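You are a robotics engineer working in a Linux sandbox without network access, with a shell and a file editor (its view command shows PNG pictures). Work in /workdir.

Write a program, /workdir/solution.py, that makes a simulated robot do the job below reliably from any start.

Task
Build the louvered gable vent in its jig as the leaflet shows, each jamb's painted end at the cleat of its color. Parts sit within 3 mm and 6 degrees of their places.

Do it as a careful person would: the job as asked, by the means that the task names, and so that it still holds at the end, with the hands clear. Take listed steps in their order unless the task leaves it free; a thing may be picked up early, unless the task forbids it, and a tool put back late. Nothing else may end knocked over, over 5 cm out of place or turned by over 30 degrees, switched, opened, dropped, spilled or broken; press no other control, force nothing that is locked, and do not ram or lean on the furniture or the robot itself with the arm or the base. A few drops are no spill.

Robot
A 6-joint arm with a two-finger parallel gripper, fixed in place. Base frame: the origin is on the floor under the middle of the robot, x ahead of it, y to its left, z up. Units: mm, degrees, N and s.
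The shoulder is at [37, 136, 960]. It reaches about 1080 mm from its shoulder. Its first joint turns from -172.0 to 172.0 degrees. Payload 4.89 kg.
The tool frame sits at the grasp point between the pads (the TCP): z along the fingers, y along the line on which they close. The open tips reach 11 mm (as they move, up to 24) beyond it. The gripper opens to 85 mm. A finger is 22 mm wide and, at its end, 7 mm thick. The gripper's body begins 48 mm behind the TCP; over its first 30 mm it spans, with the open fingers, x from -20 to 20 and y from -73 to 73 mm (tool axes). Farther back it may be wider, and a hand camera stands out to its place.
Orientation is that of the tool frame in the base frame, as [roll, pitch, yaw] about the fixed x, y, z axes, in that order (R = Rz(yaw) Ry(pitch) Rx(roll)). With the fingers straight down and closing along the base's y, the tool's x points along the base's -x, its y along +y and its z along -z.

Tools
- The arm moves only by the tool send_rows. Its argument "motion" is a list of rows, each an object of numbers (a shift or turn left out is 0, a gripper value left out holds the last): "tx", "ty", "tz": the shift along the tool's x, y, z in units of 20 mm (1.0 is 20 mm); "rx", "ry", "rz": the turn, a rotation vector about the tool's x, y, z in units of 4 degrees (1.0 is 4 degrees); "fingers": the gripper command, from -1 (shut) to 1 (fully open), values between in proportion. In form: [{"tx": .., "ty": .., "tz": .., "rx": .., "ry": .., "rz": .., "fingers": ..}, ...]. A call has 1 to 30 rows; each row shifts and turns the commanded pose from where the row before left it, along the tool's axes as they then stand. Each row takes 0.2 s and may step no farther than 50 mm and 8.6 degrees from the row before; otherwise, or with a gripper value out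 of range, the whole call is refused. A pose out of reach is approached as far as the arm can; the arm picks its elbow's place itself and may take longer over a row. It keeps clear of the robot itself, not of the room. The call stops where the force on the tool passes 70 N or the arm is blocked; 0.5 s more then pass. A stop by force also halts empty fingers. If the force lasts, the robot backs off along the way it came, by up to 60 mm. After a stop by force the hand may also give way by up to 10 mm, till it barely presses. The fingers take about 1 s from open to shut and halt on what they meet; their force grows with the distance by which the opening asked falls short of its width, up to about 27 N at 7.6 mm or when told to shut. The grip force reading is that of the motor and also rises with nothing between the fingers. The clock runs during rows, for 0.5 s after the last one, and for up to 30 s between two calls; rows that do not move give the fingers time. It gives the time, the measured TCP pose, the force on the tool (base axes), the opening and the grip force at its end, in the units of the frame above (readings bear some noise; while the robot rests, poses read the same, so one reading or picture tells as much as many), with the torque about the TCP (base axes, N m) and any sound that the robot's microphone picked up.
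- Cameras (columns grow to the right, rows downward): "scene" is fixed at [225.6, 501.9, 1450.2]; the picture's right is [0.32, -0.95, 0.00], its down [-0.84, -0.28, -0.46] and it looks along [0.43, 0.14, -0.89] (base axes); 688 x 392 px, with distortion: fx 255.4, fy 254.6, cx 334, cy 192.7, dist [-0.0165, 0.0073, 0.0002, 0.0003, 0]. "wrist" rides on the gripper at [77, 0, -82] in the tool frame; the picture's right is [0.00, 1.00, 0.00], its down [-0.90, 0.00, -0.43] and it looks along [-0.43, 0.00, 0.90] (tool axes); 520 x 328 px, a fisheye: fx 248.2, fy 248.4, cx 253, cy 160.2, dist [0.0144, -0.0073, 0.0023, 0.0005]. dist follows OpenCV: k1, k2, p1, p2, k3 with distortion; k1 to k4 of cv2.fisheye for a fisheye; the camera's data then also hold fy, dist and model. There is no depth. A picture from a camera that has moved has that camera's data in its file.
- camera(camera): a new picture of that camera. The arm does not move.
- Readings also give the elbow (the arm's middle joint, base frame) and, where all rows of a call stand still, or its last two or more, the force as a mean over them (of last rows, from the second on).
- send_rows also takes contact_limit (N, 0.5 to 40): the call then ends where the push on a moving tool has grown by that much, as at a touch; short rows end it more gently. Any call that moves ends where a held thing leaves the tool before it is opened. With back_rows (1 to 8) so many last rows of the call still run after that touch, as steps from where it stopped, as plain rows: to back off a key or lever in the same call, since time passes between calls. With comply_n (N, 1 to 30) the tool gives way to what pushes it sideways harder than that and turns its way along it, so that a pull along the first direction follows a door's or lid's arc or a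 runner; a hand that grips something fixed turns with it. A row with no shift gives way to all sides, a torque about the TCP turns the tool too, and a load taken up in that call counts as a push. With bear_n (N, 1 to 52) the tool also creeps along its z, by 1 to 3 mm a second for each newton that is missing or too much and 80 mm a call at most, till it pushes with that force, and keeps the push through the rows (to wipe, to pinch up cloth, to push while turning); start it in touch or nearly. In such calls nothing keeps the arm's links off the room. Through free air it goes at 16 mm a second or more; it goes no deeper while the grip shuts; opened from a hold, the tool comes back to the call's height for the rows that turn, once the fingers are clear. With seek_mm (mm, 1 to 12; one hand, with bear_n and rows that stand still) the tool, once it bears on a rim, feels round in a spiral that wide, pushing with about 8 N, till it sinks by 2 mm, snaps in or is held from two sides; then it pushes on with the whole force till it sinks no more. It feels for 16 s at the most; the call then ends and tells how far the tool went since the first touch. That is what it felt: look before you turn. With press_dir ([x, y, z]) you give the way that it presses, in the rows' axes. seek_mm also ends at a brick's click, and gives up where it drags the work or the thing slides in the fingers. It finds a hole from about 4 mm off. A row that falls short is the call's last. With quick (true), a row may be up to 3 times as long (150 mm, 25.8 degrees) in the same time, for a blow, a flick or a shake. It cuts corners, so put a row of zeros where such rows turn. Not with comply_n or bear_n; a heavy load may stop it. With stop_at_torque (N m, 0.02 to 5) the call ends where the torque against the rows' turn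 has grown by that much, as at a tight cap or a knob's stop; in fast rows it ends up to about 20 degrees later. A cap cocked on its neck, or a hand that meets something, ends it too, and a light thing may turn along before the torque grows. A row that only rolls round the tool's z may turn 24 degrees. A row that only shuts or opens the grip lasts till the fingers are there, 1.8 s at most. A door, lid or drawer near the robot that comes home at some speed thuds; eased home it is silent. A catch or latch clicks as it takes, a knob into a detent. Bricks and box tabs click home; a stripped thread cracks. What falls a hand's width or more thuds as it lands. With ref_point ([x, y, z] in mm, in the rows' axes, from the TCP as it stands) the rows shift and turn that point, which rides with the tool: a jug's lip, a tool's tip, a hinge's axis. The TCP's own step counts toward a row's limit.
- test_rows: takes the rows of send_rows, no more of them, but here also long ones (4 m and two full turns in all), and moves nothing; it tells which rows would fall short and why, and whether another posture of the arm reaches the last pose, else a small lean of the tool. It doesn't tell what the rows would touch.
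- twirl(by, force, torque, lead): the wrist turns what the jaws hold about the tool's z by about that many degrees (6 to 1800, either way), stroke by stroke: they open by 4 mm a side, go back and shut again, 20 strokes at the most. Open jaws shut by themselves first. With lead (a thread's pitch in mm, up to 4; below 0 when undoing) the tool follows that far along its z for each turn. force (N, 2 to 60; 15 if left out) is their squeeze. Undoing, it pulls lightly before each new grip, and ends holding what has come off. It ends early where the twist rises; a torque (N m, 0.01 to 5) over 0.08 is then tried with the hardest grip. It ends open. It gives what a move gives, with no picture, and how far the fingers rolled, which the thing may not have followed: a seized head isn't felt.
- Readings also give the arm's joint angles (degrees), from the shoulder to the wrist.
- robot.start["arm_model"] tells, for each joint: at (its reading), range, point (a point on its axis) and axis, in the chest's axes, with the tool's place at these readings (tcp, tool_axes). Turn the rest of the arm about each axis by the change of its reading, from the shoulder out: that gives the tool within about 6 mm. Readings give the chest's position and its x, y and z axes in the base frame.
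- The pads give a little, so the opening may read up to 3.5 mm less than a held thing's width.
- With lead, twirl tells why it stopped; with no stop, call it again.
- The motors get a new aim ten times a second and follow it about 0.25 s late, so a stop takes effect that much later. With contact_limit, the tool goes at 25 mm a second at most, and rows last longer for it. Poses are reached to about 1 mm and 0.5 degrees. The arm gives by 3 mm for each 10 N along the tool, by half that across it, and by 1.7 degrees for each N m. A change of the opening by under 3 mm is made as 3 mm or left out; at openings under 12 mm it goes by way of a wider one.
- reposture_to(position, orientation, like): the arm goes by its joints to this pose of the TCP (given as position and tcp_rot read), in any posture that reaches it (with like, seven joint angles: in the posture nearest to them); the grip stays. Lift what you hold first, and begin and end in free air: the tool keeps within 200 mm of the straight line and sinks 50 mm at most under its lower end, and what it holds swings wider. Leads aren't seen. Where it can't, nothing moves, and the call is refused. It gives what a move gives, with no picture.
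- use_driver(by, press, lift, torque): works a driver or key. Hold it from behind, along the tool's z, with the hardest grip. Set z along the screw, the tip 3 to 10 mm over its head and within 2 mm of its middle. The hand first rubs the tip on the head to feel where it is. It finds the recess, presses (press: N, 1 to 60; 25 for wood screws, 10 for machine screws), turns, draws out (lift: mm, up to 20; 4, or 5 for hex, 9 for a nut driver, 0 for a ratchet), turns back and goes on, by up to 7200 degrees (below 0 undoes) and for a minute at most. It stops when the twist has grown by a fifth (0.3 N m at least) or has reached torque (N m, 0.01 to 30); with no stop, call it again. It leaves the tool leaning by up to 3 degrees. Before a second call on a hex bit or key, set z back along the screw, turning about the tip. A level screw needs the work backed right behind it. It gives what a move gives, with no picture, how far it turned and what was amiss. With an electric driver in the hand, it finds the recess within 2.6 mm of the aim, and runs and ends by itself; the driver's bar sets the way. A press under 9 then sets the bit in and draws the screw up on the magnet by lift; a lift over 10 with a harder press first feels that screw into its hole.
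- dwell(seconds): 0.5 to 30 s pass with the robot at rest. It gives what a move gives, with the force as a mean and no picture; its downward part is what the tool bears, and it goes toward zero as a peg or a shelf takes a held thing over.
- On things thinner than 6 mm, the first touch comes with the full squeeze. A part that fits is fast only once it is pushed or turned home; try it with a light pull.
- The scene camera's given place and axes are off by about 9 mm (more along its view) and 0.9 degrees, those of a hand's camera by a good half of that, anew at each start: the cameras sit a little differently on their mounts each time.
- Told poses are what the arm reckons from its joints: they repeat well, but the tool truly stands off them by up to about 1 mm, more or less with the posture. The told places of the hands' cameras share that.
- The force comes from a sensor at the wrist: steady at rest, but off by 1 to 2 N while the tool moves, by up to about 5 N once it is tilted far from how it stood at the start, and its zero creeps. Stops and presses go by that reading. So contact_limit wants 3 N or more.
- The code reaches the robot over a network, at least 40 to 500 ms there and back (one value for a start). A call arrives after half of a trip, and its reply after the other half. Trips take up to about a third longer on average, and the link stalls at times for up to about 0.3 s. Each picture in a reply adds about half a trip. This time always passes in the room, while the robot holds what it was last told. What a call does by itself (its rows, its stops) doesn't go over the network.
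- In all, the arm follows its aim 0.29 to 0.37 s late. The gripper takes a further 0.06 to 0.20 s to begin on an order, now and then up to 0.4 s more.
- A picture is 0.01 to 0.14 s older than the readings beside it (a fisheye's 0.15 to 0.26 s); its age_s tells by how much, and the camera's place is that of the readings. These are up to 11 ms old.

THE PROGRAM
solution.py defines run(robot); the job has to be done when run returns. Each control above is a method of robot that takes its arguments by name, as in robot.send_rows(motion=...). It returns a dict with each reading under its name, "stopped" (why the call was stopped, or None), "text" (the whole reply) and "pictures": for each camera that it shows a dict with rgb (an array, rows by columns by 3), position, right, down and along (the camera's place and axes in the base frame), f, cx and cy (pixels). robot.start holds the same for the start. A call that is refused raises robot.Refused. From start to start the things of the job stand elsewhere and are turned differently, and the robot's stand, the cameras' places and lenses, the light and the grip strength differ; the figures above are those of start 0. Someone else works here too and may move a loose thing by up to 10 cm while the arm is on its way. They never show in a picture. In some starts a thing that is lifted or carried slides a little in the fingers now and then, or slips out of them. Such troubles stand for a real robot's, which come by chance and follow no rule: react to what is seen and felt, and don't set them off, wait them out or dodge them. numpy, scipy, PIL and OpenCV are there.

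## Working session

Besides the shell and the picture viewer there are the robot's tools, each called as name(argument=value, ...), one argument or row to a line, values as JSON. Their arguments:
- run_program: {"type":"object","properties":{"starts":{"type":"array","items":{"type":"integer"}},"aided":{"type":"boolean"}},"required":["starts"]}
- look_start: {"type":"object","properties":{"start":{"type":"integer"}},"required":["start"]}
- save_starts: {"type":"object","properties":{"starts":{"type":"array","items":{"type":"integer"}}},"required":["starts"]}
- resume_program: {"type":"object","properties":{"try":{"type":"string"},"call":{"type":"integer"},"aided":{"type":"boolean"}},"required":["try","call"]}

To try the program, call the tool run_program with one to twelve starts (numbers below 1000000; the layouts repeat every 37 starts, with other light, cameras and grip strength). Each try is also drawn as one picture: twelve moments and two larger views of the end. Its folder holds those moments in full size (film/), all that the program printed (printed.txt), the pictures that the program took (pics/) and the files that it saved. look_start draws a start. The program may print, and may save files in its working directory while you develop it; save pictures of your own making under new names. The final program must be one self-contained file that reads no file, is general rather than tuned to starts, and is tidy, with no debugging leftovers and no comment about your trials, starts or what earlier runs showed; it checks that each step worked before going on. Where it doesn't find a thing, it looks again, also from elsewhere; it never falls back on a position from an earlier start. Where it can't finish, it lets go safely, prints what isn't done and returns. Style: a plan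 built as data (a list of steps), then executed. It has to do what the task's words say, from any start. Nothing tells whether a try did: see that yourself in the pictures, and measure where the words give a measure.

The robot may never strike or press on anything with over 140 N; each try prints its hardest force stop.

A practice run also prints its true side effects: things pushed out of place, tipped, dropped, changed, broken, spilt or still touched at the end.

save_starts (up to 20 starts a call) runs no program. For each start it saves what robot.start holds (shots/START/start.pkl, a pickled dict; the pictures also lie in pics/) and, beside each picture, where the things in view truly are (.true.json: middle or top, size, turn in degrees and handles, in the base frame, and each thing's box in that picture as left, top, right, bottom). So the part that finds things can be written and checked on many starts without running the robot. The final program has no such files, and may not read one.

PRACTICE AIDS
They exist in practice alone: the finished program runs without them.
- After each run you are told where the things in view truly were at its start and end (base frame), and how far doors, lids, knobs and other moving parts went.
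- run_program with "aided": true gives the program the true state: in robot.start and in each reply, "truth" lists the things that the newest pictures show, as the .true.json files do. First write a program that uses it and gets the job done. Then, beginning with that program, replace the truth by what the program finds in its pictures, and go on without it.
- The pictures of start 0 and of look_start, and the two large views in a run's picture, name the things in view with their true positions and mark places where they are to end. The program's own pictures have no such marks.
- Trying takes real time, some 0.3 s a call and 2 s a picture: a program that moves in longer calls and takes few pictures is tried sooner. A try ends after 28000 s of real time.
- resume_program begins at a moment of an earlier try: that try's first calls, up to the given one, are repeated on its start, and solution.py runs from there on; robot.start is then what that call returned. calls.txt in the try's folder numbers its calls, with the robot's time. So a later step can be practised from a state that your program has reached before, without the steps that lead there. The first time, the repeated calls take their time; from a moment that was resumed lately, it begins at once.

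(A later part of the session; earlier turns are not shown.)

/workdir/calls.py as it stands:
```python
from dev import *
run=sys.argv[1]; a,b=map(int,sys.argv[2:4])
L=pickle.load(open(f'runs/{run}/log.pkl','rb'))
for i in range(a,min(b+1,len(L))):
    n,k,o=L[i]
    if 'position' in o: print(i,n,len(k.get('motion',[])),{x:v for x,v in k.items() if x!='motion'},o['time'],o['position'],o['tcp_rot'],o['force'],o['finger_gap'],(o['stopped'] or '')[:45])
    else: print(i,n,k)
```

```bash
cd /workdir && sed -n 420,710p src/e_job.py
```

```text
        arm = self.arm
        place, grasp = self.source
        if norm((grasp.lifting(place, 30) - arm.aim)[:3, 3]) > 5:
            self.travel(grasp.lifting(place, 60))
        arm.press(grasp.lifting(place, -1), 6)
        arm.grip(grasp.opening)
        self.give_up(place)

    def give_up(self, place):
        """Counts the held part as loose again, to be looked for at this place."""
        self.held.at = place
        self.loose.append(self.held)
        self.held = None

    # ------------------------------------------------------------ placing

    def settle(self, rest):
        """Rests the held part on a level support, grips it anew if it has slid, and looks how it sits."""
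        arm, part = self.arm, self.held
        self.travel(self.tool_for(raised(rest, 40)))
        self.mind_grip()
        arm.learn_sag()
        early = arm.press(self.tool_for(raised(rest, -10)), 4) - 10
        note(' settle', early, arm.force)  # DEV
        if early < -7:
            raise Trouble(f'the {part.kind} found nothing to rest on')
        if abs(early) > 1.5:
            arm.grip(self.source[1].width + 6)
            arm.move(self.tool_for(rest), step=4)
            arm.grip(0)
        self.mind_grip()
        part.at = arm.at @ self.hold_after(self.tool_for(rest), self.hold)
        was, jig = part.at, self.jig.at  # DEV
        if part.kind == 'frame':
            f = (  # DEV
            fit([arm.look()], [([part], FRAME_IN_HAND)], self.things, reach=8)
            )  # DEV
        else:
            f = (  # DEV
            self.look_at_jig(([part], IN_HAND))
            )  # DEV
        self.hold = inverse(arm.at) @ part.at
        note(' check', f[part], gap_between(was, part.at), 'jig', gap_between(jig, self.jig.at)[0], true_gap(part), call())  # DEV

    def look_at_jig(self, *groups):
        """Fits the jig, the parts in it and these groups to a new picture."""
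        groups = [*groups, ([self.jig] + self.placed, DRIFT), *(([t], IN_JIG) for t in self.placed)]
        return fit([self.arm.look()], groups, self.things, reach=8)

    def bring(self, part):
        """Lifts the held part off its support and brings it to a pose in free air, as exactly as the arm can."""
        arm, tool = self.arm, self.tool_for(part)
        ends = np.outer([-0.5, 0.5], X * SIZES[self.held.kind])
        arm.move(raised(arm.aim, 18), step=6)
        if arm.move(self.tool_for(raised(part, 10)), step=5, contact_limit=6):
            raise Trouble(f'the {self.held.kind} met something on its way')
        for attempt in range(6):
            arm.learn_sag(0.7)
            if attempt:
                arm.move(raised(tool, 5) @ turned(Z, (-1) ** attempt), rest=0)
            arm.move(tool, step=3)
            miss = carry(inverse(tool @ self.hold) @ arm.at @ self.hold, ends) - ends
            if np.abs(miss * (0.7, 1, 0.7)).max() < 0.6:
                break
        note('   bring', attempt, np.abs(miss).max())  # DEV
        self.mind_grip()

    def feel(self, tag, part):  # DEV
        ends = np.outer([-0.5, 0.5], X * SIZES[self.held.kind])  # DEV
        R = self.jig.at[:3, :3].T  # DEV
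        miss, force = carry(inverse(part) @ self.arm.at @ self.hold, ends) - ends, R @ self.arm.reading['force']  # DEV
        if np.abs(miss).max() > 1.3 or norm(force) > 2.5: note(' ', tag, miss, force, R @ self.arm.reading['ft_torque'])  # DEV

    def lower(self, seat, enough):
        """Pushes the held part down to its seat, or so near to it that a pat does the rest."""
        for force in (8, 16):
            high = self.arm.press(self.tool_for(raised(seat, -force / 3)), force, step=3.5) - force / 3
            note('   lower', high, self.arm.force)  # DEV
            if high < 2:
                break
        if high > enough:
            raise Trouble(f'the {self.held.kind} does not go down')

    def press_home(self, spot, way):
        """Presses on a spot with the shut fingers, against the given way. Returns how far it stands out."""
        arm = self.arm
        tool = arm.unwound(pose(spot + Z * finger_reach(0), Z * (heading(arm.aim @ turned(Z, 90)) + 90)) @ DOWN)
        start, end = (arm.leaned(pose(way * off) @ tool, spot + way * off) for off in (25 if way[2] > 0.95 else 60, -8))
        arm.move(arm.drawn_in(raised(start, max(0, (arm.aim - start)[2, 3])), 3), start, opening=0, step=20, rest=5)
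        arm.learn_sag()
        for force in (5, 15):
            proud = arm.press(end, force, step=3.5) - 8
            note('   pat', proud, arm.force)  # DEV
            if proud < 1.5:
                break
        arm.rise(30, step=15)
        return proud

    def confirm(self, part, home):
        """Pats a part to feel that it is home, and counts it as placed."""
        arm, way = self.arm, home[:3, 2]
        proud = [self.press_home(spot, way) for spot in carry(home, PATS[part.kind])]
        if min(proud) < -6 or max(proud) > 3.5:
            raise Trouble(f'the {part.kind} is not home')
        part.at = home
        self.loose.remove(part)
        self.placed.append(part)
        arm.move(arm.drawn_in(raised(arm.aim, 30)), opening=FULL_OPENING, rest=5)
        f = (  # DEV
        self.look_at_jig()
        )  # DEV
        note(' placed', f[part], gap_between(self.jig.at, part.at)[0], true_gap(part), call())  # DEV

    def slot(self, y):
        """The pose midway between the jambs' tops, this far along them."""
        red, blue = (carry(t.at, (y, 0, JAMB_SIZE[2] / 2)) for t in self.placed[:2])
        return pose((red + blue) / 2, Z * np.degrees(np.arctan2(*(blue - red)[1::-1])))

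    def enter(self, y, depth, roll):
        """Sets the held bar upright into both grooves, one end after the other."""
        arm = self.arm
        upright = pose(Z * SIZES[self.held.kind][2] / 2)
        self.settle(self.slot(TEETH_Y[int(y > 0)]) @ upright)
        side = np.sign(arm.at[:3, 0] @ self.jig.at[:3, 0])

        def bar(x, z, roll):
            return self.slot(y) @ pose((side * x, 0, z), Y * side * roll) @ upright

        self.bring(bar(-2.5, 4 + 100 * sin(roll), roll))
        free = arm.force
        for part in (bar(-2.5, 0, roll), bar(2, 0, roll), bar(2, -depth, 0), bar(0, -depth, 0)):
            arm.move(self.tool_for(part), step=2)
            self.feel('enter', part)  # DEV
        if (arm.force - free)[2] > 5:
            raise Trouble(f'the {self.held.kind} missed a groove')

    # ------------------------------------------------------------ the steps

    def jamb_seat(self, x):
        return self.jig.at @ pose((x, 0, JAMB_SIZE[2] / 2), Z * 90)

    def put_jamb(self, x):
        self.settle(raised(self.jamb_seat(x / 2), JIG_PANEL))
        seat = self.jamb_seat(x)
        self.bring(raised(seat, 20))
        self.lower(seat, 6)
        self.arm.grip(JAMB_SIZE[1] + 16)

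    def rail_seat(self, y):
        return self.slot(y) @ pose(-Z * RAIL_SIZE / 2)

    def put_rail(self, y):
        self.enter(y, 4, 2.0)
        self.lower(self.rail_seat(y), 4)
        self.arm.grip(RAIL_SIZE[1] + 12)

    def slat_mouth(self, y):
        return self.slot(y) @ pose(Z * SLAT_SIZE / 2)

    def put_slat(self, y):
        """Leans the slat over the mouth's edge and lets it slide down its grooves."""
        arm = self.arm
        self.enter(y - 0.1, 2.5, 1.6)
        edge = self.slot(y) @ pose(-Y * MOUTH / 2)

        def tool(lean):
            return self.tool_for(edge @ turned(X, -lean) @ pose((0, 4.4, SLAT_SIZE[2] / 2 - 4.3)))

        lean = max([0] + [a for a in range(2, 23, 2)
                          if arm.reaches(tool(a + 4)) and self.has_room(tool(a + 4), 30, self.held)])
        free = arm.force
        arm.send([tool(a) for a in np.linspace(0, lean, 2 + lean // 3)], rest=1)
        self.feel('lean %d' % lean, tool(lean) @ self.hold)  # DEV
        if norm(arm.force - free) > 8:
            raise Trouble('the slat does not lean into its grooves')
        arm.grip(13)
        away = edge[:3, :3] @ (0, cos(lean), -sin(lean)) * (11 + 24 * tan(22 - lean))
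        arm.send([pose(away * share) @ arm.aim for share in np.linspace(0, 1, 5)], np.linspace(13, 30, 5), rest=3)

    def frame_seat(self, y):
        return self.slot(y) @ pose(Z * FRAME_SIZE / 2)

    def put_frame(self, y):
        arm = self.arm
        self.settle(raised(self.frame_seat(y - 14), DOWEL_HEIGHT))
        seat = self.frame_seat(y)
        self.bring(raised(seat, DOWEL_HEIGHT + 6))
        high = (  # DEV
        arm.press(self.tool_for(seat), 6, step=2)
        )  # DEV
        note('   lower', high, arm.force)  # DEV
        arm.grip(FRAME_BAR + 14)

    # ------------------------------------------------------------ carrying on

    def home(self, step):
        return step.seat(self, step.at) @ (SLIDE if step.kind == 'slat' else np.eye(4))

    def attempt(self, step, wary):
        if wary and self.missing() and not self.held:
            raise Doubt(f'a {self.missing()[0]} is not to be seen')
        if step.kind != 'rail' and not self.held:
            self.slide_stand(np.zeros(3), wary)
        part = self.held or self.next_part(step.kind)
        if not self.held and lies_at(part, self.home(step)):
            self.travel(self.arm.drawn_in(raised(pose(part.at[:3, 3], Z * heading(self.jig.at)) @ DOWN, 100)))
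        else:
            if not self.held:
                self.pick(part, step.seat(self, step.at), wary)
            step.put(self, step.at)
            self.give_up(self.home(step))
            self.arm.rise(45, step=10)
        self.confirm(part, self.home(step))

    def carry_out(self, step):
        """Tries a step till it has worked. After every third failure it begins afresh."""
        doubts, self.blocked = 0, []
        for attempt in range(ATTEMPTS):
            try:
                if attempt:
                    self.get_clear(keep=attempt % 3 > 0)
                if attempt and not self.held:
                    self.survey(Thing(step.kind, self.home(step)))
                snap(self, call()[1:])  # DEV
                return self.attempt(step, wary=doubts < 2)
            except Trouble as trouble:
                print(f'{step.name}: {trouble}')
                note('TROUBLE', str(trouble), call(), self.arm.opening); self.arm.look(); self.arm.look('scene')  # DEV
                doubts = doubts + 1 if isinstance(trouble, Doubt) else 0
        raise Trouble(f'given up after {ATTEMPTS} attempts')

    def get_clear(self, keep):
        """Takes the hand away from the work. A part that it still holds is kept or else put back."""
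        arm = self.arm
        arm.command = pose(arm.sag) @ arm.at
        if self.is_holding():
            arm.move(arm.drawn_in(raised(arm.aim, 60)), step=8)
            if keep and self.source[1].up[2]:
                return
            self.set_back()
        elif self.held:
            self.give_up(arm.at @ self.hold)
        arm.grip(arm.opening + 8)
        with contextlib.suppress(Trouble):
            arm.move(arm.drawn_in(arm.aim @ pose(-Z * 45)), step=10)

    def retire(self):
        """Leaves the empty hand well above the bench, on the robot's side of the jig."""
        self.get_clear(keep=False)
        if self.jig:
            self.travel(self.arm.inward(raised(self.arm.aim, 60), 150), FULL_OPENING)


# ---------------------------------------------------------------- the plan

Step = collections.namedtuple('Step', 'name kind seat put at')

PLAN = [
    Step('red tipped jamb', 'red jamb', Job.jamb_seat, Job.put_jamb, -JAMB_X),
    Step('blue tipped jamb', 'blue jamb', Job.jamb_seat, Job.put_jamb, JAMB_X),
    Step('rail at the painted ends', 'rail', Job.rail_seat, Job.put_rail, -RAIL_Y),
    Step('rail at the bare ends', 'rail', Job.rail_seat, Job.put_rail, RAIL_Y),
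    Step('first slat', 'slat', Job.slat_mouth, Job.put_slat, MOUTHS_Y[0]),
    Step('second slat', 'slat', Job.slat_mouth, Job.put_slat, MOUTHS_Y[1]),
    Step('third slat', 'slat', Job.slat_mouth, Job.put_slat, MOUTHS_Y[2]),
    Step('fourth slat', 'slat', Job.slat_mouth, Job.put_slat, MOUTHS_Y[3]),
    Step('face frame', 'frame', Job.frame_seat, Job.put_frame, 0.0),
]


def run(robot):
    job = Job(robot, [step.kind for step in PLAN])
    try:
        job.get_bearings()
        for step in PLAN:
            job.carry_out(step)
    except Trouble as trouble:
        print(f'Stopped: {trouble}.')
    try:
        job.retire()
    except Trouble as trouble:
        print(f'The hand could not be taken clear: {trouble}.')
    left = [step.name for step in PLAN[len(job.placed):]]
    print('Not done: ' + ', '.join(left) + '.' if left else 'The vent is built.')
```

```bash
cd /workdir && cat src/d_find2.py; cat src/x_dev.py src/x_t.py src/x_drop.py 2>/dev/null || cat x_dev.py x_t.py x_drop.py; cat build.py; cat nt.sh; cat ed.py
```

```text
BENCH = 740.0
CLEATS_APART, CLEATS_Y = 181.0, -120.0
STAND_PITCH = 45.7
FEET = {'red jamb': [0], 'blue jamb': [0], 'rail': [0, STAND_BOARD], 'slat': [STAND_BOARD]}
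SEEN, SURE, FRAME_SEEN = 0.55, 0.72, 0.75      # the share of a part's edges that has to show
ON_BENCH, TUMBLED = [5, 5, 0.6, 0.5, 0.15, 3], [8, 4, 4, 8, 2, 2]
MOUNT_SLACK, JITTER = [6, 6, 8, 0.8, 0.8, 0.8], [0.4, 0.4, 0.4, 0.07, 0.07, 0.07]


def find_jig(picture):
    """The jig's rough pose, from its red and its blue cleat and the white lettering between them, or None."""
    red, green, blue = np.moveaxis(picture.data['rgb'] + 6.0, -1, 0)

    def patches(mask):
        _, _, sizes, centres = cv2.connectedComponentsWithStats(mask.astype(np.uint8))
        return picture.on_level(centres[1:][sizes[1:, 4] > 8], BENCH + JIG_BOARD + 12)

    best, found = 1.15, None
    for a, b in itertools.product(patches((red > 1.9 * green) & (green < 1.2 * blue) & (red > 50)),
                                  patches((blue > 1.35 * red) & (blue > 35))):
        if abs(norm(b - a) - CLEATS_APART) < 18:
            at = pose((a + b) / 2, Z * np.degrees(np.arctan2(*(b - a)[1::-1]))) @ pose((0, -CLEATS_Y, -12))
            lines = carry(at, block(CLEATS_Y + np.array([-3, 0, 3, -15, 15]), np.linspace(-35, 35, 30), [0])[:, [1, 0, 2]])
            white = picture.sample(picture.pixels(lines)).min(1).reshape(5, -1).mean(1) + 1
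            if white[:3].max() / white[3:].max() > best:
                best, found = white[:3].max() / white[3:].max(), at
    return found


def find_leaflet(pictures, jig):
    """The pose behind the jig at which the leaflet's white rim shows best, and how well it does."""
    width, back, height = LEAFLET
    slope = np.array([0, back, height])
    shares = np.linspace(0, 1, 14)[1:-1, None]

    def rim(inset):
        foot, side = unit(slope) * inset, X * (width / 2 - inset)
        across = (shares - 0.5) * width * X
        return np.vstack([across + foot, across + slope - foot, shares * slope + side, shares * slope - side])

    feet = block(np.arange(-300, 301, 6), np.arange(120, 361, 6), [-JIG_BOARD])
    whites = [np.log(p.rgb.min(2) + 15) for p in pictures]
    found = []
    for angle in range(-24, 25, 2):
        total, count = 0, 10
        for picture, white in zip(pictures, whites):
            inner, outer = (picture.pixels(carry(jig, feet[:, None] + carry(turned(Z, angle), rim(d)))) for d in (6, -6))
            step = picture.sample(inner, white) - picture.sample(outer, white)
            total, count = total + (np.clip(step, -0.6, 0.6) * picture.shows(outer)).sum(1), count + picture.shows(outer).sum(1)
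        score = total / count
        found.append((score.max(), jig @ pose(feet[score.argmax()], Z * angle)))
    return max(found, key=lambda f: f[0])


def paint_of(jamb, pictures, others):
    """'red' or 'blue' if the jamb's painted end differs so from its bare one, else None."""
    end, half, top = JAMB_SIZE / 2
    spots = np.vstack([block((2.5 - end, 6 - end), (-5, 0, 5), [top]), block([-end], (-5, 0, 5), (0, 10, 20)),
                       block((2.5 - end, 6 - end), (-half, half), (0, 10, 20))])
    tints = []
    for points in (carry(jamb.at, spots), carry(jamb.at, spots * (-0.85, 1, 1))):
        seen = np.vstack([colours(p, points)[p.visible(points, [jamb, *others])] for p in pictures])
        if len(seen) < 4:
            return None
        tints.append(np.median(seen - seen.mean(1, keepdims=True), 0))
    red, green, blue = tints[0] - tints[1]
    return 'blue' if blue - red > 0.6 else 'red' if red + blue - 2 * green > 0.3 else None


def end_shows(picture, bar):
    """Whether the end of a gripped bar lies where it should, as far as the picture tells."""
    length, width, height = SIZES[bar.kind]
    along = np.sign(picture.tool[:3, 0] @ bar.at[:3, 0]) * (length / 2 + np.arange(-4, 4.1, 0.5))
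    across = {'red jamb': 4.7, 'blue jamb': -4.7}.get(bar.kind, 0) + np.linspace(-2.3, 2.3, 5)
    strip = carry(bar.at, block(along, across, [height / 2])).reshape(len(along), -1, 3)
    colour = colours(picture, strip).mean(1)
    note('   end', norm(colour[6:] - colour[:-6]).max(), picture.shows(picture.pixels(strip), 1).all())  # DEV
    return norm(colour[6:] - colour[:-6]).max() > 0.2 or not picture.shows(picture.pixels(strip), 1).all()


def cross_bars_show(picture, frame):
    """Whether those edges of a gripped frame that run across the gripped bar lie where they should."""
    edges = Edges(picture, frame, [], 4)
    pieces = carry(inverse(picture.tool) @ frame.at, frame.shape.pieces[edges.index])
    across = np.abs(unit(pieces[:, 1] - pieces[:, 0])[:, 1]) > 0.95
    off, strength = edges.match(2.0)
    return ((np.abs(off) < 3) * np.minimum(strength / 0.08, 1))[across].sum() >= 0.68 * across.sum()


def nearest(pictures, thing, count=5):
    """The pictures that show the most of a thing."""
    points = carry(thing.at, thing.shape.pieces[::3, 0])
    worth = [p.visible(points, []).mean() / norm(p.eye - thing.at[:3, 3]) ** 2 for p in pictures]
    return [pictures[i] for i in np.argsort(worth)[::-1][:count]]


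def overlap(a, b, core=0.9):
    return not is_clear(carry(a.at, a.shape.pieces.mean(1) * (0.9, core, 0.9)), [b], 0.5)


def lies_at(part, place):
    """Whether a part is at this place, whichever way round (a jamb: the right way round)."""
    flips = [0 * X] if 'jamb' in part.kind else [0 * X, X, Y, Z]
    corners = block(*np.outer(SIZES[part.kind], (-0.5, 0.5)))
    return any(norm(carry(part.at @ turned(axis, 180), corners) - carry(place, corners)).max() < 5 for axis in flips)


def find_frame(pictures, level, slack=(8, 8, 0.3, 0.05, 0.05, 3), mount_slack=None):
    """The face frame, lying at about this level, or None. The camera's mount may be fitted along with it."""
    lie = pose(Z * (level + FRAME_SIZE[2] / 2))
    was = pictures[0].mount.copy()
    for picture in pictures:
        centre = pose(picture.on_level((picture.data['cx'], picture.data['cy']), level))
        score, at = Chart([picture], centre, (300, 300)).search(SHAPES['frame'], lie, range(0, 180, 2), -0.3, count=1)[0]
        for quarter in (0, 90) if score > 0.25 else ():
            frame = Thing('frame', at @ turned(Z, quarter))
            near = nearest(pictures, frame)
            for reach in (16, 10, 6, 4):
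                share, count = fit(near, [([frame], slack)], (), reach, mount_slack, JITTER)[frame]
            if share > FRAME_SEEN and count > 100:
                return frame
            pictures[0].mount[:] = was
    return None


def standing(bar, bench):
    """The bar's pose, set upright on the bench or in the stand, whichever is nearer."""
    half = SIZES[bar.kind][2] / 2
    foot = min(FEET[bar.kind], key=lambda f: abs(bench + f + half - bar.at[2, 3]))
    return pose((*bar.at[:2, 3], bench + foot + half), Z * heading(bar.at))


def stands(bar, bench):
    shift, turn = gap_between(bar.at, standing(bar, bench))
    return norm(shift) < 4 and abs(turn[0]) < 5 and abs(turn[1]) < 2


def is_in_stand(thing, bench):
    return thing.kind in FEET and stands(thing, bench) and thing.at[2, 3] - SIZES[thing.kind][2] / 2 > bench + STAND_BOARD / 2


def is_likely(bar, pictures, bench, known):
    """Whether a bar is clear of what is known to be there and, if it is a jamb, shows its paint."""
    core = 0.9 if stands(bar, bench) else 0.1
    return (carry(bar.at, bar.shape.corners)[:, 2].min() > bench - 5 and not any(overlap(bar, t, core) for t in known)
            and ('jamb' not in bar.kind or paint_of(bar, pictures, known) == bar.kind.split()[0]))


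def find_bars(pictures, jig, kinds, known, hints=(), least=SEEN):
    """As many of these bars as can be seen standing on the bench or in the stand. Hints are tried too."""
    chart = Chart(pictures, jig @ pose((70, 50, 0)), (590, 420))
    bench, wanted, found = jig[2, 3] - JIG_BOARD, list(kinds), []
    shares = dict.fromkeys(Thing(t.kind, t.at) for t in hints)
    for kind in dict.fromkeys(kinds):
        for foot in FEET[kind]:
            lie = pose(Z * (bench + foot + SIZES[kind][2] / 2))
            headings = range(0, 360 if 'jamb' in kind else 180, 2)
            for _, at in chart.search(SHAPES[kind], lie, headings, 0.12, count=5 + 2 * kinds.count(kind)):
                shares[Thing(kind, at)] = None

    def rate(bar):
        near = nearest(pictures, bar)
        for reach in (6, 3):
            share, count = fit(near, [([bar], ON_BENCH)], known + found, reach)[bar]
        return share * (count > 40 and is_likely(bar, near, bench, known + found))

    while wanted:
        shares = {bar: rate(bar) if share is None else share for bar, share in shares.items() if bar.kind in wanted}
        best = max(shares, key=shares.get, default=None)
        if best is None or shares[best] < least:
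            break
        note('   found', best.kind, shares[best], stands(best, bench)) if shares[best] < 0.72 or not stands(best, bench) else 0  # DEV
        found.append(best)
        wanted.remove(best.kind)
        shares = {bar: None if norm(bar.at[:3, 3] - best.at[:3, 3]) < 110 else share
                  for bar, share in shares.items() if share > 0.45 and bar is not best}
        if stands(best, bench):
            best.at = standing(best, bench)
        if is_in_stand(best, bench):
            for kind, side in itertools.product(('slat', 'rail'), (-1, 1)):
                shares[Thing(kind, best.at @ pose(Y * side * STAND_PITCH))] = None
    return found


def find_fallen(pictures, earlier, bench, last, known):
    """The bar that fits best near where one was last seen, however it lies, or None. The jig is the first known."""
    near, rated = nearest(pictures, last, 7), {}
    chart = Chart(near, pose((*last.at[:2, 3], 0)), (230, 230), {p: changes(p, earlier, bench, known[1:]) for p in near})
    size = SIZES[last.kind]
    starts = chart.search_tumbled(size, bench, 8)
    starts += chart.search_level(size, bench, 90, 5) + chart.search_level(size, bench, 0, 2)
    flips = [turned(axis, 180) for axis in ((0 * X, X, Y, Z) if 'jamb' in last.kind else (0 * X, X))]
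    for _ in range(2):
        for at, flip in itertools.product(starts, flips):
            bar = Thing(last.kind, at @ flip)
            if bar.at[2, 2] > (-0.6 if 'jamb' in bar.kind else 0):
                for reach, slack in ((10, [15, 1, 1, 1, 0.5, 0.5]), (5, TUMBLED), (3, TUMBLED)):
                    share, count = fit(near, [([bar], slack)], known, reach)[bar]
                if is_likely(bar, near, bench, known):
                    rated[bar] = count * (share - 0.5)
                    find_fallen.log.append((rated[bar], share, count, bar))  # DEV
        if not rated:
            return None
        best = max(rated, key=rated.get)
        starts = [best.at @ pose(X * shift, X * roll) for shift in (-14, 0, 14) for roll in (-14, 0, 14)]
    return best
find_fallen.log = []  # DEV
import pickle, time, base64, zlib
np.set_printoptions(precision=2,suppress=True,linewidth=200)
def _f(a):
    if isinstance(a,(tuple,list,np.ndarray)): return '('+' '.join(_f(b) for b in a)+')'
    if isinstance(a,(float,np.floating)): return '%.2f'%a if abs(a)<10 else '%.1f'%a
    return str(a)
NOTES=None
def note(*a): print(*[_f(b) for b in a],file=NOTES,flush=True)
class Rec:
    def __init__(s,r): s.r=r; s.start=r.start; s.Refused=r.Refused; s.log=[('start',{},r.start)]
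    def __getattr__(s,n):
        def f(**k):
            o=getattr(s.r,n)(**k); s.log.append((n,k,o)); return o
        return f
    def save(s): pickle.dump(s.log,open('log.pkl','wb'))
def from_truth(t):
    n=t['name']; c=np.array(t['centre'],float); z0=t['foot_top_z'][0]
    if 'jamb' in n: return Thing(n.split()[0]+' jamb',pose((*c[:2],z0+28),Z*(t['yaw']+90)))
    k={'louver slat':'slat','thick frame rail':'rail','face frame':'frame'}.get(n)
    if k: return Thing(k,pose((*c[:2],z0+{'slat':26,'rail':25,'frame':7.5}[k]),Z*t['yaw']))
REC=None
def call(): return '#%d'%(len(REC.log)-1) if REC else ''
def true_gap(thing):
    tr=[o['truth'] for _,_,o in REC.log if o.get('truth')] if REC else []
    if not tr: return ''
    tr=tr[-1]; tr=tr['things'] if isinstance(tr,dict) else tr
    t=min(tr,key=lambda t:norm(np.array(t['centre'])-thing.at[:3,3]))
    c=np.array(t['centre'])-thing.at[:3,3]-Z*5*('jamb' in t['name'])
    return 'TRUE '+_f(thing.at[:3,:3].T@c)+' tilt %s'%t.get('tilt')
def attitude(b): return 'at %s head %.0f pitch %.0f roll %.0f'%(_f(b.at[:3,3]),heading(b.at),np.degrees(np.arcsin(b.at[2,0])),np.degrees(np.arctan2(b.at[2,1],b.at[2,2])))
def _enc(v):
    if isinstance(v,Thing): return ('T',v.kind,v.at)
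    if isinstance(v,Grasp): return ('G',v.tool,v.width,v.askew,v.cost,v.opening-v.width-.5*norm(v.askew),v.up)
    if isinstance(v,(list,tuple)): return [_enc(x) for x in v]
    return v
def _dec(v):
    if isinstance(v,tuple): return Thing(*v[1:]) if v[0]=='T' else Grasp(*v[1:])
    return [_dec(x) for x in v] if isinstance(v,list) else v
def snap(job,name):
    d={k:_enc(v) for k,v in job.__dict__.items() if k not in('arm','first_pictures')}; d['arm']={k:v for k,v in job.arm.__dict__.items() if k not in('robot','reading')}
    pickle.dump(d,open('snap_%s.pkl'%name,'wb'))
def restore(robot,blob):
    d=pickle.loads(base64.b64decode(blob))
    job=Job.__new__(Job); arm=job.arm=Arm.__new__(Arm); arm.__dict__.update(d.pop('arm')); arm.robot=robot
    job.__dict__.update({k:_dec(v) for k,v in d.items()})
    arm.reading=robot.dwell(seconds=.5)
    return job
run_job=run
def run(robot):
    global REC,NOTES
    NOTES=open('notes.txt','w')
    robot=REC=Rec(robot)
    try: run_job(robot)
    finally: robot.save()
ATTEMPTS=6
CHANCE=0.7
class Dropper(Rec):
    def __init__(s,r):
        Rec.__init__(s,r); s.rng=np.random.default_rng(int(r.start['pictures']['scene']['rgb'].sum())); s.left=None; s.job=None; s.done=set()
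    def send_rows(s,motion,**k):
        job=s.job; n=len(job.placed)
        if job.held is not None and n not in s.done and s.log[-1][0] and s.left is None:
            s.done.add(n)
            if s.rng.random()<CHANCE: s.left=int(s.rng.integers(3,22) if s.rng.random()<.7 else s.rng.integers(22,95))
        if s.left is not None and job.held is not None and job.is_holding() and not k and 'fingers' not in motion[0]:
            if s.left<=len(motion):
                r=Rec.__getattr__(s,'send_rows'); o=r(motion=motion[:max(s.left,1)]); s.left=None
                if o['stopped']: return o
                roll=s.rng.choice([0,1,-1,1,-1])*s.rng.uniform(.6,1.6)*(o['position'][2]>850 and job.held.kind!='frame')
                note('DROP',job.held.kind,o['position'],roll*20)
                r(motion=[{'rx':roll}]*5+[{'fingers':2*(o['finger_gap']+14)/85-1},{},{}])
                o=dict(r(motion=[{'tz':-.7},{'tz':-.9}]+[{'rx':-roll,'fingers':-1}]*5))
                o['stopped']='stopped in row 1: the held thing left the tool; the commanded pose is now the measured one'
                return o
        if s.left is not None: s.left-=len(motion)
        if job.held is None: s.left=None
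        return Rec.__getattr__(s,'send_rows')(motion=motion,**k)
run_job=run; job_init=Job.__init__
def init(job,robot,kinds): robot.job=job; job_init(job,robot,kinds)
Job.__init__=init
def run(robot):
    global REC,NOTES
    NOTES=open('notes.txt','w')
    robot=REC=Dropper(robot)
    try: run_job(robot)
    finally: robot.save()
import sys,glob,base64
src=''.join(open(f).read() for f in sorted(glob.glob('/workdir/src/*.py')))
if len(sys.argv)>1:
    for f in sys.argv[1:]:
        if f.endswith('.pkl'): src+='\n\nBLOB=%r\n'%base64.b64encode(open(f,'rb').read())
        else: src+='\n\n'+open(f).read()
else:
    src=''.join(l for l in src.splitlines(True) if '# DEV' not in l)
open('/workdir/solution.py','w').write(src)
#!/bin/sh
# only the recovery episodes that had a second trouble
for r in "$@"; do echo "== $r"; awk '/^TROUBLE/{n++} {b=b"\n"$0} /^ placed/{if(n>1)print b; else if(n==1) ok++; n=0;b=""} END{if(n>0)print b; print ok" clean recoveries"}' runs/$r/notes.txt | grep -v "^$\|touch\|bring\|^ check\|   pat\|   end\|row 1: the held thing left\|   found .* True\|   lower\|^joints allow\|^: \[\|^bearings" | sed 's/(0.00 0.00 0.00) //;s/out of reach, approached as far as the arm can: row [0-9]* //;s/; the commanded pose is now the measured one//' | cut -c1-190 | head -${N:-16}; done
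def edit(p,pairs):
    s=open('/workdir/src/'+p).read()
    for a,b in pairs:
        assert s.count(a)==1,(s.count(a),a); s=s.replace(a,b)
    open('/workdir/src/'+p,'w').write(s)
```

```bash
cd /workdir && cat src/b_vision.py src/d_find.py
```

```text
# ---------------------------------------------------------------- pictures

class Picture:
    """One picture. `mount` is the camera's true pose in its told one."""

    def __init__(self, data, mount, tool=None, opening=None):
        self.data, self.mount, self.tool = data, mount, tool
        self.rgb = cv2.GaussianBlur(data['rgb'].astype(np.float32), (0, 0), 0.6)
        self.fisheye = data.get('model') == 'fisheye'
        self.told = pose(data['position'])
        self.told[:3, :3] = Rotation.from_matrix(np.stack([data[k] for k in ('right', 'down', 'along')], 1)).as_matrix()
        self.hand = None if tool is None else hand_shape(opening)

    @property
    def camera(self):
        return self.told @ self.mount

    @property
    def eye(self):
        return self.camera[:3, 3]

    def lens(self, points):
        """Pixels of points given in the camera's axes."""
        x, y, z = np.moveaxis(points, -1, 0)
        k = self.data['dist']
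        if self.fisheye:
            r = np.hypot(x, y) + 1e-9
            t = np.arctan2(r, z)
            scale = t * (1 + t * t * (k[0] + t * t * (k[1] + t * t * (k[2] + t * t * k[3])))) / r
            u, v = x * scale, y * scale
        else:
            a, b = (np.clip(c / np.maximum(z, 1e-3), -3, 3) for c in (x, y))
            r2 = a * a + b * b
            scale = 1 + r2 * (k[0] + r2 * (k[1] + r2 * k[4]))
            u = a * scale + 2 * k[2] * a * b + k[3] * (r2 + 2 * a * a)
            v = b * scale + 2 * k[3] * a * b + k[2] * (r2 + 2 * b * b)
        return np.stack([self.data['cx'] + self.data['f'] * u, self.data['cy'] + self.data['fy'] * v], -1)

    def pixels(self, points):
        return self.lens(carry(inverse(self.camera), points))

    def on_level(self, pixels, height):
        """Where the rays through these pixels meet a level plane (NaN if they pass above it)."""
        flat = (np.asarray(pixels, float) - (self.data['cx'], self.data['cy'])) / (self.data['f'], self.data['fy'])
        wanted = flat.copy()
        for _ in range(5):
            radius = norm(flat)[..., None]
            rays = np.concatenate([unit(flat) * np.sin(radius), np.cos(radius)] if self.fisheye
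                                  else [flat, np.ones_like(radius)], -1)
            flat += wanted - (self.lens(rays) - (self.data['cx'], self.data['cy'])) / (self.data['f'], self.data['fy'])
        rays = rays @ self.camera[:3, :3].T
        return self.eye + rays * (height - self.eye[2]) / np.where(rays[..., 2:] < -0.1, rays[..., 2:], np.nan)

    def shows(self, pixels, border=4):
        rows, columns = self.rgb.shape[:2]
        u, v = np.moveaxis(pixels, -1, 0)
        inside = (u > border) & (u < columns - 1 - border) & (v > border) & (v < rows - 1 - border)
        if self.fisheye:
            inside &= np.hypot(u - self.data['cx'], v - self.data['cy']) < 1.04 * self.data['f'] - border
        return inside

    def sample(self, pixels, image=None):
        flat = pixels.reshape(-1, pixels.shape[-2], 2).astype(np.float32)
        out = cv2.remap(self.rgb if image is None else image, flat[..., 0], flat[..., 1], cv2.INTER_LINEAR,
                        borderMode=cv2.BORDER_REPLICATE)
        return out.reshape(pixels.shape[:-1] + out.shape[2:])

    def visible(self, points, things):
        """Which points lie in the picture and are hidden neither by the hand nor by the things."""
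        seen = self.shows(self.pixels(points))
        screens = [(t.shape, t.at) for t in things] + ([(self.hand, self.tool)] if self.hand else [])
        for shape, at in screens:
            if seen.any():
                back = inverse(at)
                seen[seen] = ~shape.hides(carry(back, self.eye), carry(back, points[seen]))
        return seen


class Edges:
    """The visible pieces of a thing in a picture, and the colour steps found across each of them."""

    STEP = 0.5

    def __init__(self, picture, thing, others, reach):
        self.picture, self.thing = picture, thing
        pieces = thing.shape.pieces
        along = np.linspace(0.12, 0.88, 8)[:, None]
        points = carry(thing.at, pieces[:, :1] + along * (pieces[:, 1:] - pieces[:, :1]))
        screens = [thing] + [t for t in others if t is not thing]
        seen = picture.visible(points[:, [0, -1]].reshape(-1, 3), screens).reshape(-1, 2).all(1)
        pixels = picture.pixels(points)
        seen &= norm(pixels[:, -1] - pixels[:, 0]) > 1.0
        pixels, self.index = pixels[seen], np.flatnonzero(seen)
        self.middle = pieces[seen].mean(1)
        self.count = len(pixels)
        if not self.count:
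            return
        chord = pixels[:, -1] - pixels[:, 0]
        self.normal = unit(chord)[:, ::-1] * (1, -1)
        self.origin = picture.pixels(carry(thing.at, self.middle))
        across = np.arange(-reach - 1, reach + 1.01, self.STEP)
        spots = pixels[:, :, None] + across[:, None] * self.normal[:, None, None]
        profile = picture.sample(spots).mean(1)
        slope = norm(profile[:, 2:] - profile[:, :-2])
        left, peak, right = slope[:, :-2], slope[:, 1:-1], slope[:, 2:]
        is_step = (peak > left) & (peak >= right) & picture.shows(spots[:, 4, 2:-2], 1)
        self.strength = is_step * peak / (norm(profile[:, 2:-2]) + 60)
        bend = np.minimum(left - 2 * peak + right, -1e-9)
        self.offset = across[2:-2] + self.STEP * np.clip((left - right) / (2 * bend), -0.5, 0.5)
        self.weight = np.minimum(norm(chord) / 8, 1) * np.where(self.crowded(chord), 0.15, 1)

    def crowded(self, chord):
        """Which pieces have a parallel neighbour too near to be told from it."""
        apart = self.origin[None] - self.origin[:, None]
        across = np.abs(np.einsum('ijk,ik->ij', apart, self.normal))
        along = np.abs(np.einsum('ijk,ik->ij', apart, unit(chord)))
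        parallel = np.abs(self.normal @ self.normal.T) > 0.95
        return (parallel & (across > 0.2) & (across < 2.5) & (along < 0.6 * norm(chord)[:, None])).any(1)

    def match(self, spread):
        """For each piece: how far off the likeliest step lies (pixels), and its strength."""
        now = ((self.picture.pixels(carry(self.thing.at, self.middle)) - self.origin) * self.normal).sum(1)
        off = self.offset - now[:, None]
        best = (self.strength * np.exp(-0.5 * (off / spread) ** 2)).argmax(1)
        rows = np.arange(self.count)
        return off[rows, best], self.strength[rows, best]

    def slopes(self):
        """How the pieces move across the picture with the thing's pose and with the camera's."""
        to_camera = inverse(self.picture.camera) @ self.thing.at
        points = carry(to_camera, self.middle)
        lens = self.picture.lens
        rate = np.stack([((lens(points + 0.05 * e) - lens(points - 0.05 * e)) * self.normal).sum(1) * 10
                         for e in np.eye(3)], 1)
        own = rate @ to_camera[:3, :3]
        return (np.hstack([own, np.radians(np.cross(self.middle, own))]),
                -np.hstack([rate, np.radians(np.cross(points, rate))]))


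def fit(pictures, groups, others=(), reach=6.0, mount_slack=None, jitter=None):
    """Moves things till their edges lie on those of the pictures.

    A group is (things, slack): they move as one, and slack holds the likely error of the first
    one's pose along and about its own axes. A thing may be in several groups. With mount_slack the
    camera's mount is fitted too, with jitter a small error of each picture's pose.
    Returns the share of each thing's visible edges that was found, and their number.
    """
    things = list(dict.fromkeys(t for members, _ in groups for t in members))
    slacks = [slack for _, slack in groups]
    slacks += [mount_slack] * (mount_slack is not None) + [jitter] * (len(pictures) if jitter is not None else 0)
    stiffness = 1 / np.maximum(np.concatenate(slacks), 1e-4) ** 2
    moved = np.zeros(len(stiffness))
    told = [p.told for p in pictures]
    screens = list(dict.fromkeys([*things, *others]))
    for window, spreads in ((reach, reach * np.array([0.7, 0.5, 0.35, 0.25])), (3.0, (1.2, 1.0, 0.8, 0.8))):
        edges = [e for e in (Edges(p, t, screens, window) for p in pictures for t in things) if e.count]
        for spread in spreads:
            normal, pull = np.diag(stiffness), -stiffness * moved
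            for e in edges:
                off, strength = e.match(spread)
                weight = e.weight * strength ** 2 / (strength ** 2 + 0.04 ** 2) / (1 + (off / (0.5 * spread)) ** 2)
                of_thing, of_camera = e.slopes()
                rows = np.zeros((e.count, len(moved)))
                for k, (members, _) in enumerate(groups):
                    if e.thing in members:
                        local = inverse(members[0].at) @ e.thing.at
                        push = of_thing[:, :3] @ local[:3, :3].T
                        twist = of_thing[:, 3:] @ local[:3, :3].T + np.radians(np.cross(local[:3, 3], push))
                        rows[:, 6 * k:6 * k + 6] = np.hstack([push, twist])
                k = 6 * len(groups)
                if mount_slack is not None:
                    rows[:, k:k + 6] = of_camera
                    k += 6
                if jitter is not None:
                    k += 6 * pictures.index(e.picture)
                    rows[:, k:k + 6] = of_camera
                weighted = rows.T * weight / (0.5 * spread) ** 2
                normal += weighted @ rows
                pull += weighted @ off
            step = np.linalg.solve(normal, pull)
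            moved += step
            steps = iter(pose(s[:3], s[3:]) for s in step.reshape(-1, 6))
            for members, _ in groups:
                change = members[0].at @ next(steps) @ inverse(members[0].at)
                for thing in members:
                    thing.at = change @ thing.at
            if mount_slack is not None:
                pictures[0].mount[:] = pictures[0].mount @ next(steps)
            for picture, change in zip(pictures, steps):
                picture.told = picture.told @ change
    found = {t: [0.0, 0.0] for t in things}
    for e in edges:
        off, strength = e.match(0.8)
        found[e.thing][0] += (e.weight * (np.abs(off) < 0.9) * np.minimum(strength / 0.04, 1)).sum()
        found[e.thing][1] += e.weight.sum()
    fit.edges = edges; fit.moved = moved; fit.cov = np.linalg.inv(normal); fit.told = [p.told for p in pictures]  # DEV
    for picture, was in zip(pictures, told):
        picture.told = was
    return {t: (hit / max(total, 1e-9), total) for t, (hit, total) in found.items()}


# ---------------------------------------------------------------- finding things

def colours(picture, points):
    """Logarithms of the colours that show at these points."""
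    return np.log(picture.sample(picture.pixels(points)) + 8)


def changes(picture, earlier, level, known):
    """An image of ones where a picture differs from the most alike earlier one, but for the edges of known things."""
    before = min(earlier, key=lambda p: norm(carry(p.camera, Z * 300) - carry(picture.camera, Z * 300))
                 + norm(p.eye - picture.eye))
    pixels = np.dstack(np.meshgrid(*map(np.arange, picture.rgb.shape[1::-1])))
    old, new = colours(before, np.nan_to_num(picture.on_level(pixels, level))), np.log(picture.rgb + 8)
    new -= np.median(new - old, (0, 1))
    beyond = np.maximum(new - cv2.dilate(old, None), cv2.erode(old, None) - new).max(2)
    mask = cv2.dilate(np.float32(cv2.GaussianBlur(beyond, (0, 0), 1) > 0.05), None, iterations=3)
    for thing in known:
        pieces = carry(thing.at, thing.shape.pieces)
        lines = picture.pixels(pieces[picture.visible(pieces.mean(1), known)])
        cv2.polylines(mask, list(np.round(lines).astype(np.int32)), False, 0, 3)
    return mask


class Chart:
    """A level area, seen from above: the edges and the redness on which the pictures agree at a height."""

    CELL, RISE = 2.0, 5.0      # mm between cells, and between the layers that are searched

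    def __init__(self, pictures, centre, half_size, masks=None):
        self.pictures, self.centre, self.masks, self.layers = pictures, centre, masks, {}
        xs, ys = (np.arange(-h, h + 1, self.CELL) for h in half_size)
        self.cells = np.stack([*np.meshgrid(xs, ys), np.zeros((len(ys), len(xs)))], -1)

    def layer(self, height):
        """Per cell: edge strength times the cosine and sine of twice its direction, and redness."""
        height = round(height)
        if height not in self.layers:
            points = carry(self.centre, self.cells)
            points[..., 2] = height
            total, weights = 0.0, 0.25
            for picture in self.pictures:
                sparse = points[::4, ::4]
                seen = picture.visible(sparse.reshape(-1, 3), []).reshape(sparse.shape[:2])
                if seen.sum() < 20:
                    continue
                steep = unit(picture.eye - sparse)[..., 2]
                weight = cv2.erode((seen * steep ** 4).astype(np.float32), np.ones((3, 3)))
                weight = cv2.resize(weight, points.shape[1::-1])[..., None]
                colour = colours(picture, points)
                gx, gy = (cv2.Sobel(colour, -1, *order, scale=0.125) for order in ((1, 0), (0, 1)))
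                edge = np.stack([(gx * gx - gy * gy).sum(2), (2 * gx * gy).sum(2)], -1)
                edge /= 0.5 * (norm(edge) + cv2.GaussianBlur(norm(edge), (0, 0), 1.5))[..., None] + 0.07 ** 2
                edge -= 0.7 * cv2.GaussianBlur(edge, (0, 0), 3)
                if self.masks:
                    edge *= picture.sample(picture.pixels(points), self.masks[picture])[..., None]
                red = colour[..., 0] - colour[..., 1]
                red = np.clip((red - np.median(red[::4, ::4][seen])) / 0.15, -1, 1)
                total, weights = total + weight * np.dstack([edge, red]), weights + weight
            self.layers[height] = (total / weights + np.zeros(points.shape)).astype(np.float32)
        return self.layers[height]

    def stencil(self, shape, lie, outline, redness):
        """Weights that pick out of a layer these level pieces of line and the face between them."""
        reach = int(norm(outline[..., :2]).max() / self.CELL) + 3
        span = np.arange(-reach, reach + 1) * self.CELL
        cells = block(span, span, [outline[0, 0, 2] - 0.5])[:, [1, 0, 2]]
        stencil = np.zeros((len(cells), 3))
        for a, b in outline[..., :2]:
            along = unit(b - a)
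            normal, apart = along[::-1] * (-1, 1), cells[:, :2] - (a + b) / 2
            line = np.maximum(1 - np.abs(apart @ normal) / self.CELL, 0) * (np.abs(apart @ along) <= norm(b - a) / 2)
            stencil[:, :2] += np.outer(line, (normal[0] ** 2 - normal[1] ** 2, 2 * normal[0] * normal[1]))
        stencil /= norm(stencil).sum()
        face = shape.holds(carry(inverse(lie), cells))
        stencil[:, 2] = redness * face / max(face.sum(), 1)
        return stencil.reshape(len(span), len(span), 3).astype(np.float32)

    def search(self, shape, lie, headings, redness=0.0, count=6, levels=1):
        """The likeliest poses of a shape that lies so (a pose above the origin), best first."""
        pieces = carry(lie, shape.pieces)
        pieces = pieces[np.abs(pieces[:, 0, 2] - pieces[:, 1, 2]) < 0.1]
        heights = pieces[:, 0, 2].round(1)
        stencils = {h: self.stencil(shape, lie, pieces[heights == h], redness) for h in np.unique(heights)[-levels:]}
        best, best_heading = np.full(self.cells.shape[:2], -9.0), np.zeros(self.cells.shape[:2])
        for angle in headings:
            score = 0
            for height, stencil in stencils.items():
                swing = cv2.getRotationMatrix2D((len(stencil) // 2,) * 2, -float(angle), 1)
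                swung = cv2.warpAffine(stencil, swing, stencil.shape[:2]) @ turned(Z, 2 * angle)[:3, :3].T
                score += sum(cv2.filter2D(self.layer(height)[..., k], -1, swung[..., k], borderType=cv2.BORDER_CONSTANT)
                             for k in range(3))
            best_heading[score > best] = angle
            best = np.maximum(best, score)
        peaks = np.argwhere(best == cv2.dilate(best, np.ones((7, 7))))
        found = []
        for cell in sorted(map(tuple, peaks), key=lambda c: -best[c])[:20 * count]:
            at = self.centre @ pose(self.cells[cell], Z * best_heading[cell])
            at[2, 3] = 0
            if all(norm(gap_between(other, at)[0] * (1 / 12, 1, 1)) > 6 for _, other in found):
                found.append((best[cell], at))
        return [(score, at @ lie) for score, at in found[:count]]

    def search_level(self, size, floor, roll, count):
        """The likeliest poses of a level bar at any height above the floor, upright (roll 0) or on its side (90)."""
        height, shape, found = size[1 if roll else 2], bar_shape(size), []
        for top in floor + self.RISE * (np.arange(15) + round(height / self.RISE)):
            found += self.search(shape, pose(Z * (top - height / 2), X * roll), range(0, 180, 3), 0.12, count=2)
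        return [at for _, at in sorted(found, key=lambda f: -f[0])[:count]]

    def search_tumbled(self, size, floor, count):
        """The poses, in any attitude above the floor, at which the four long edges of a bar show best."""
        rise, stretch, pad = self.RISE, 10, 16     # stretch: cells to a tenth of the bar
        stack = np.stack([self.layer(floor + rise * k)[..., :2] for k in range(26)], 2)
        side = len(stack)
        corners = block([0], (-size[1] / 2, size[1] / 2), (-size[2] / 2, size[2] / 2))
        rolls = {roll: np.round(carry(turned(X, roll), corners)[:, 1:] / (self.CELL, rise)).astype(int)
                 for roll in range(0, 180, 10)}
        found = []
        for angle in range(0, 180, 2):
            lines = cv2.warpAffine(stack @ -np.float32([cos(2 * angle), sin(2 * angle)]),
                                   cv2.getRotationMatrix2D((side // 2,) * 2, angle, 1), (side, side))
            lines = lines[:, :side // stretch * stretch].reshape(side, -1, stretch, lines.shape[2]).mean(2)
            lines = np.pad(lines, ((0, 0), (0, 0), (pad, pad)))
            for pitch in range(-21, 22, 3):
                climb = np.round((np.arange(10) - 4.5) * stretch * self.CELL * tan(pitch) / rise).astype(int)
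                whole = sum(np.roll(lines[:, k:lines.shape[1] - 9 + k], -up, 2) for k, up in enumerate(climb))
                for roll, offsets in rolls.items():
                    lowest = max(0, climb.max() + offsets[:, 1].max() - 1)
                    score = sum((0.6 if up < 0 else 1.0) * whole[pad + across:across - pad, :, pad + up + lowest:up - pad]
                                for across, up in offsets)
                    row, first, level = np.unravel_index(score.argmax(), score.shape)
                    middle = np.multiply(((first + 5) * stretch - side // 2, pad + row - side // 2, 0), self.CELL)
                    found.append((score.max() * (1.15 if roll % 90 == 0 else 1), angle, pitch, roll,
                                  middle + Z * (floor + rise * (level + lowest))))
        poses = []
        for _, angle, pitch, roll, middle in sorted(found, key=lambda f: -f[0])[:100 * count]:
            at = self.centre @ turned(Z, angle) @ pose(middle, -Y * pitch) @ turned(X, roll)
            outline = carry(at, block((-size[0] / 2, size[0] / 2), [0], (-size[2] / 2, size[2] / 2)))
            if all(norm((outline - other) * (1, 1, 0.6)).max() > 9 for _, other in poses):
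                poses.append((at, outline))
        return [at for at, _ in poses[:count]]
```

```bash
cd /workdir && ls runs | tail -40 | tr '\n' ' '; python calls.py 032_start4 483 492; grep -h "   pat" runs/025_*/notes.txt | awk '{print $2}' | sort -n | awk '{a[NR]=$1} END{print NR, a[1], a[int(NR*.1)], a[int(NR*.5)], a[int(NR*.9)], a[NR]}'; sed -n 1,90p runs/025_start148/notes.txt | grep -A3 -B3 "   pat" | tail -50
```

```text
024_start136 025_start148 025_start149 025_start150 025_start151 025_start152 025_start153 025_start154 025_start155 025_start156 025_start157 025_start158 025_start159 026_start1 026_start2 026_start3 026_start4 027_start1 027_start2 027_start3 027_start4 028_start1 028_start2 028_start3 028_start4 029_start13 029_start17 029_start20 029_start34 029_start4 029_start9 030_start33 031_start107 031_start33 032_start13 032_start17 032_start20 032_start33 032_start4 032_start9 483 send_rows 10 {} 1181.5 [469.1, 568.3, 849.0] [152.3, -36.4, -21.6] [-1.5, 0.4, -1.7] 8.0 
484 send_rows 2 {} 1182.9 [469.1, 568.2, 848.8] [152.3, -36.4, -21.6] [-1.0, -0.1, -1.7] 12.8 
485 send_rows 8 {} 1185.3 [476.0, 575.9, 844.6] [152.3, -36.4, -21.6] [-1.3, 0.1, -1.6] 30.0 
486 send_rows 5 {} 1187.0 [475.2, 576.0, 889.7] [152.3, -36.4, -21.6] [-1.5, 0.4, -2.2] 30.0 
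487 send_rows 13 {} 1190.3 [485.8, 569.1, 876.3] [-179.8, -0.1, -39.0] [-0.1, 0.8, 0.2] 0.0 
488 send_rows 21 {'contact_limit': 5} 1194.9 [465.2, 543.3, 827.6] [-179.8, -0.1, -39.0] [-0.6, -0.4, 0.0] 0.0 stopped in row 20: the force on the tool chan
489 send_rows 3 {'contact_limit': 5} 1196.0 [463.3, 541.8, 827.5] [-179.7, 0.0, -38.9] [-0.4, -0.3, 1.4] 0.0 stopped in row 3: the force on the tool passe
490 camera {'camera': 'wrist'}
491 camera {'camera': 'scene'}
492 send_rows 2 {} 1197.5 [463.3, 541.7, 827.4] [-179.7, 0.0, -38.9] [-0.1, -0.2, -0.4] 8.0 
100 -1.71 -1.09 -0.37 0.41 0.93
pick blue jamb 13.2 (0.00 0.00 0.00) 0.89 #51
   end 0.34 True
--
    touch 4.16 (0.40 0.10 -0.80)
   lower 0.80 (-2.40 -3.00 4.10)
    touch 7.52 (0.20 -0.40 0.10)
   pat -0.48 (0.20 -0.40 0.30)
 placed (0.94 58.4) (100.9 0.58 28.0)  #76
pick rail 9.40 (0.00 0.00 0.00) 0.87 #78
   end 0.82 True
--
   bring 0 0.58
   lower -0.75 (-0.10 0.80 4.60)
    touch 7.23 (-0.10 0.30 1.00)
   pat -0.77 (-0.10 0.20 0.90)
 placed (0.92 36.7) (0.23 -91.5 31.0)  #104
pick rail 33.4 (4.00 0.00 0.00) 0.87 #107
   end 0.63 True
--
  enter ((-0.84 -0.04 0.01) (-0.84 -0.31 -0.34)) (1.82 1.57 -0.90) (-0.14 0.22 -0.10)
   lower 0.56 (-1.00 0.70 5.10)
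    touch 7.58 (0.00 -0.30 0.90)
   pat -0.42 (-0.20 -0.30 0.60)
 placed (0.90 36.8) (0.81 92.4 31.0)  #135
pick slat 9.40 (0.00 0.00 0.00) 0.93 #138
   end 0.64 True
--
 check (0.86 15.5) ((-0.08 0.05 0.00) (-0.00 -0.00 -0.12)) jig (0.30 0.46 0.50)  #187
   bring 0 0.56
    touch 8.32 (0.80 0.20 0.90)
   pat 0.20 (1.10 0.30 1.70)
 placed (0.74 45.3) (0.97 -54.9 28.9)  #204
pick slat 9.40 (0.00 0.00 0.00) 0.90 #206
   end 0.54 True
--
   bring 0 0.36
  lean 22 ((0.12 0.20 -0.15) (0.12 -0.22 -0.03)) (-0.72 3.60 -1.50) (0.03 -0.12 0.04)
    touch 8.04 (0.30 0.20 0.00)
   pat -0.12 (-0.30 0.20 1.10)
 placed (0.73 45.2) (0.13 -19.1 28.7)  #240
pick slat 9.40 (0.00 0.00 0.00) 0.94 #242
   end 0.34 True
--
 check (1.00 15.5) ((0.65 0.27 0.01) (-0.01 0.00 -0.13)) jig (-0.69 -0.13 -0.12)  #252
   bring 3 0.57
    touch 8.70 (0.30 -0.20 0.60)
   pat 0.66 (0.50 -0.30 0.80)
 placed (0.83 46.1) (0.49 16.7 28.9)  #275
pick slat 9.40 (0.00 0.00 0.00) 0.92 #277
   end 0.54 True
```

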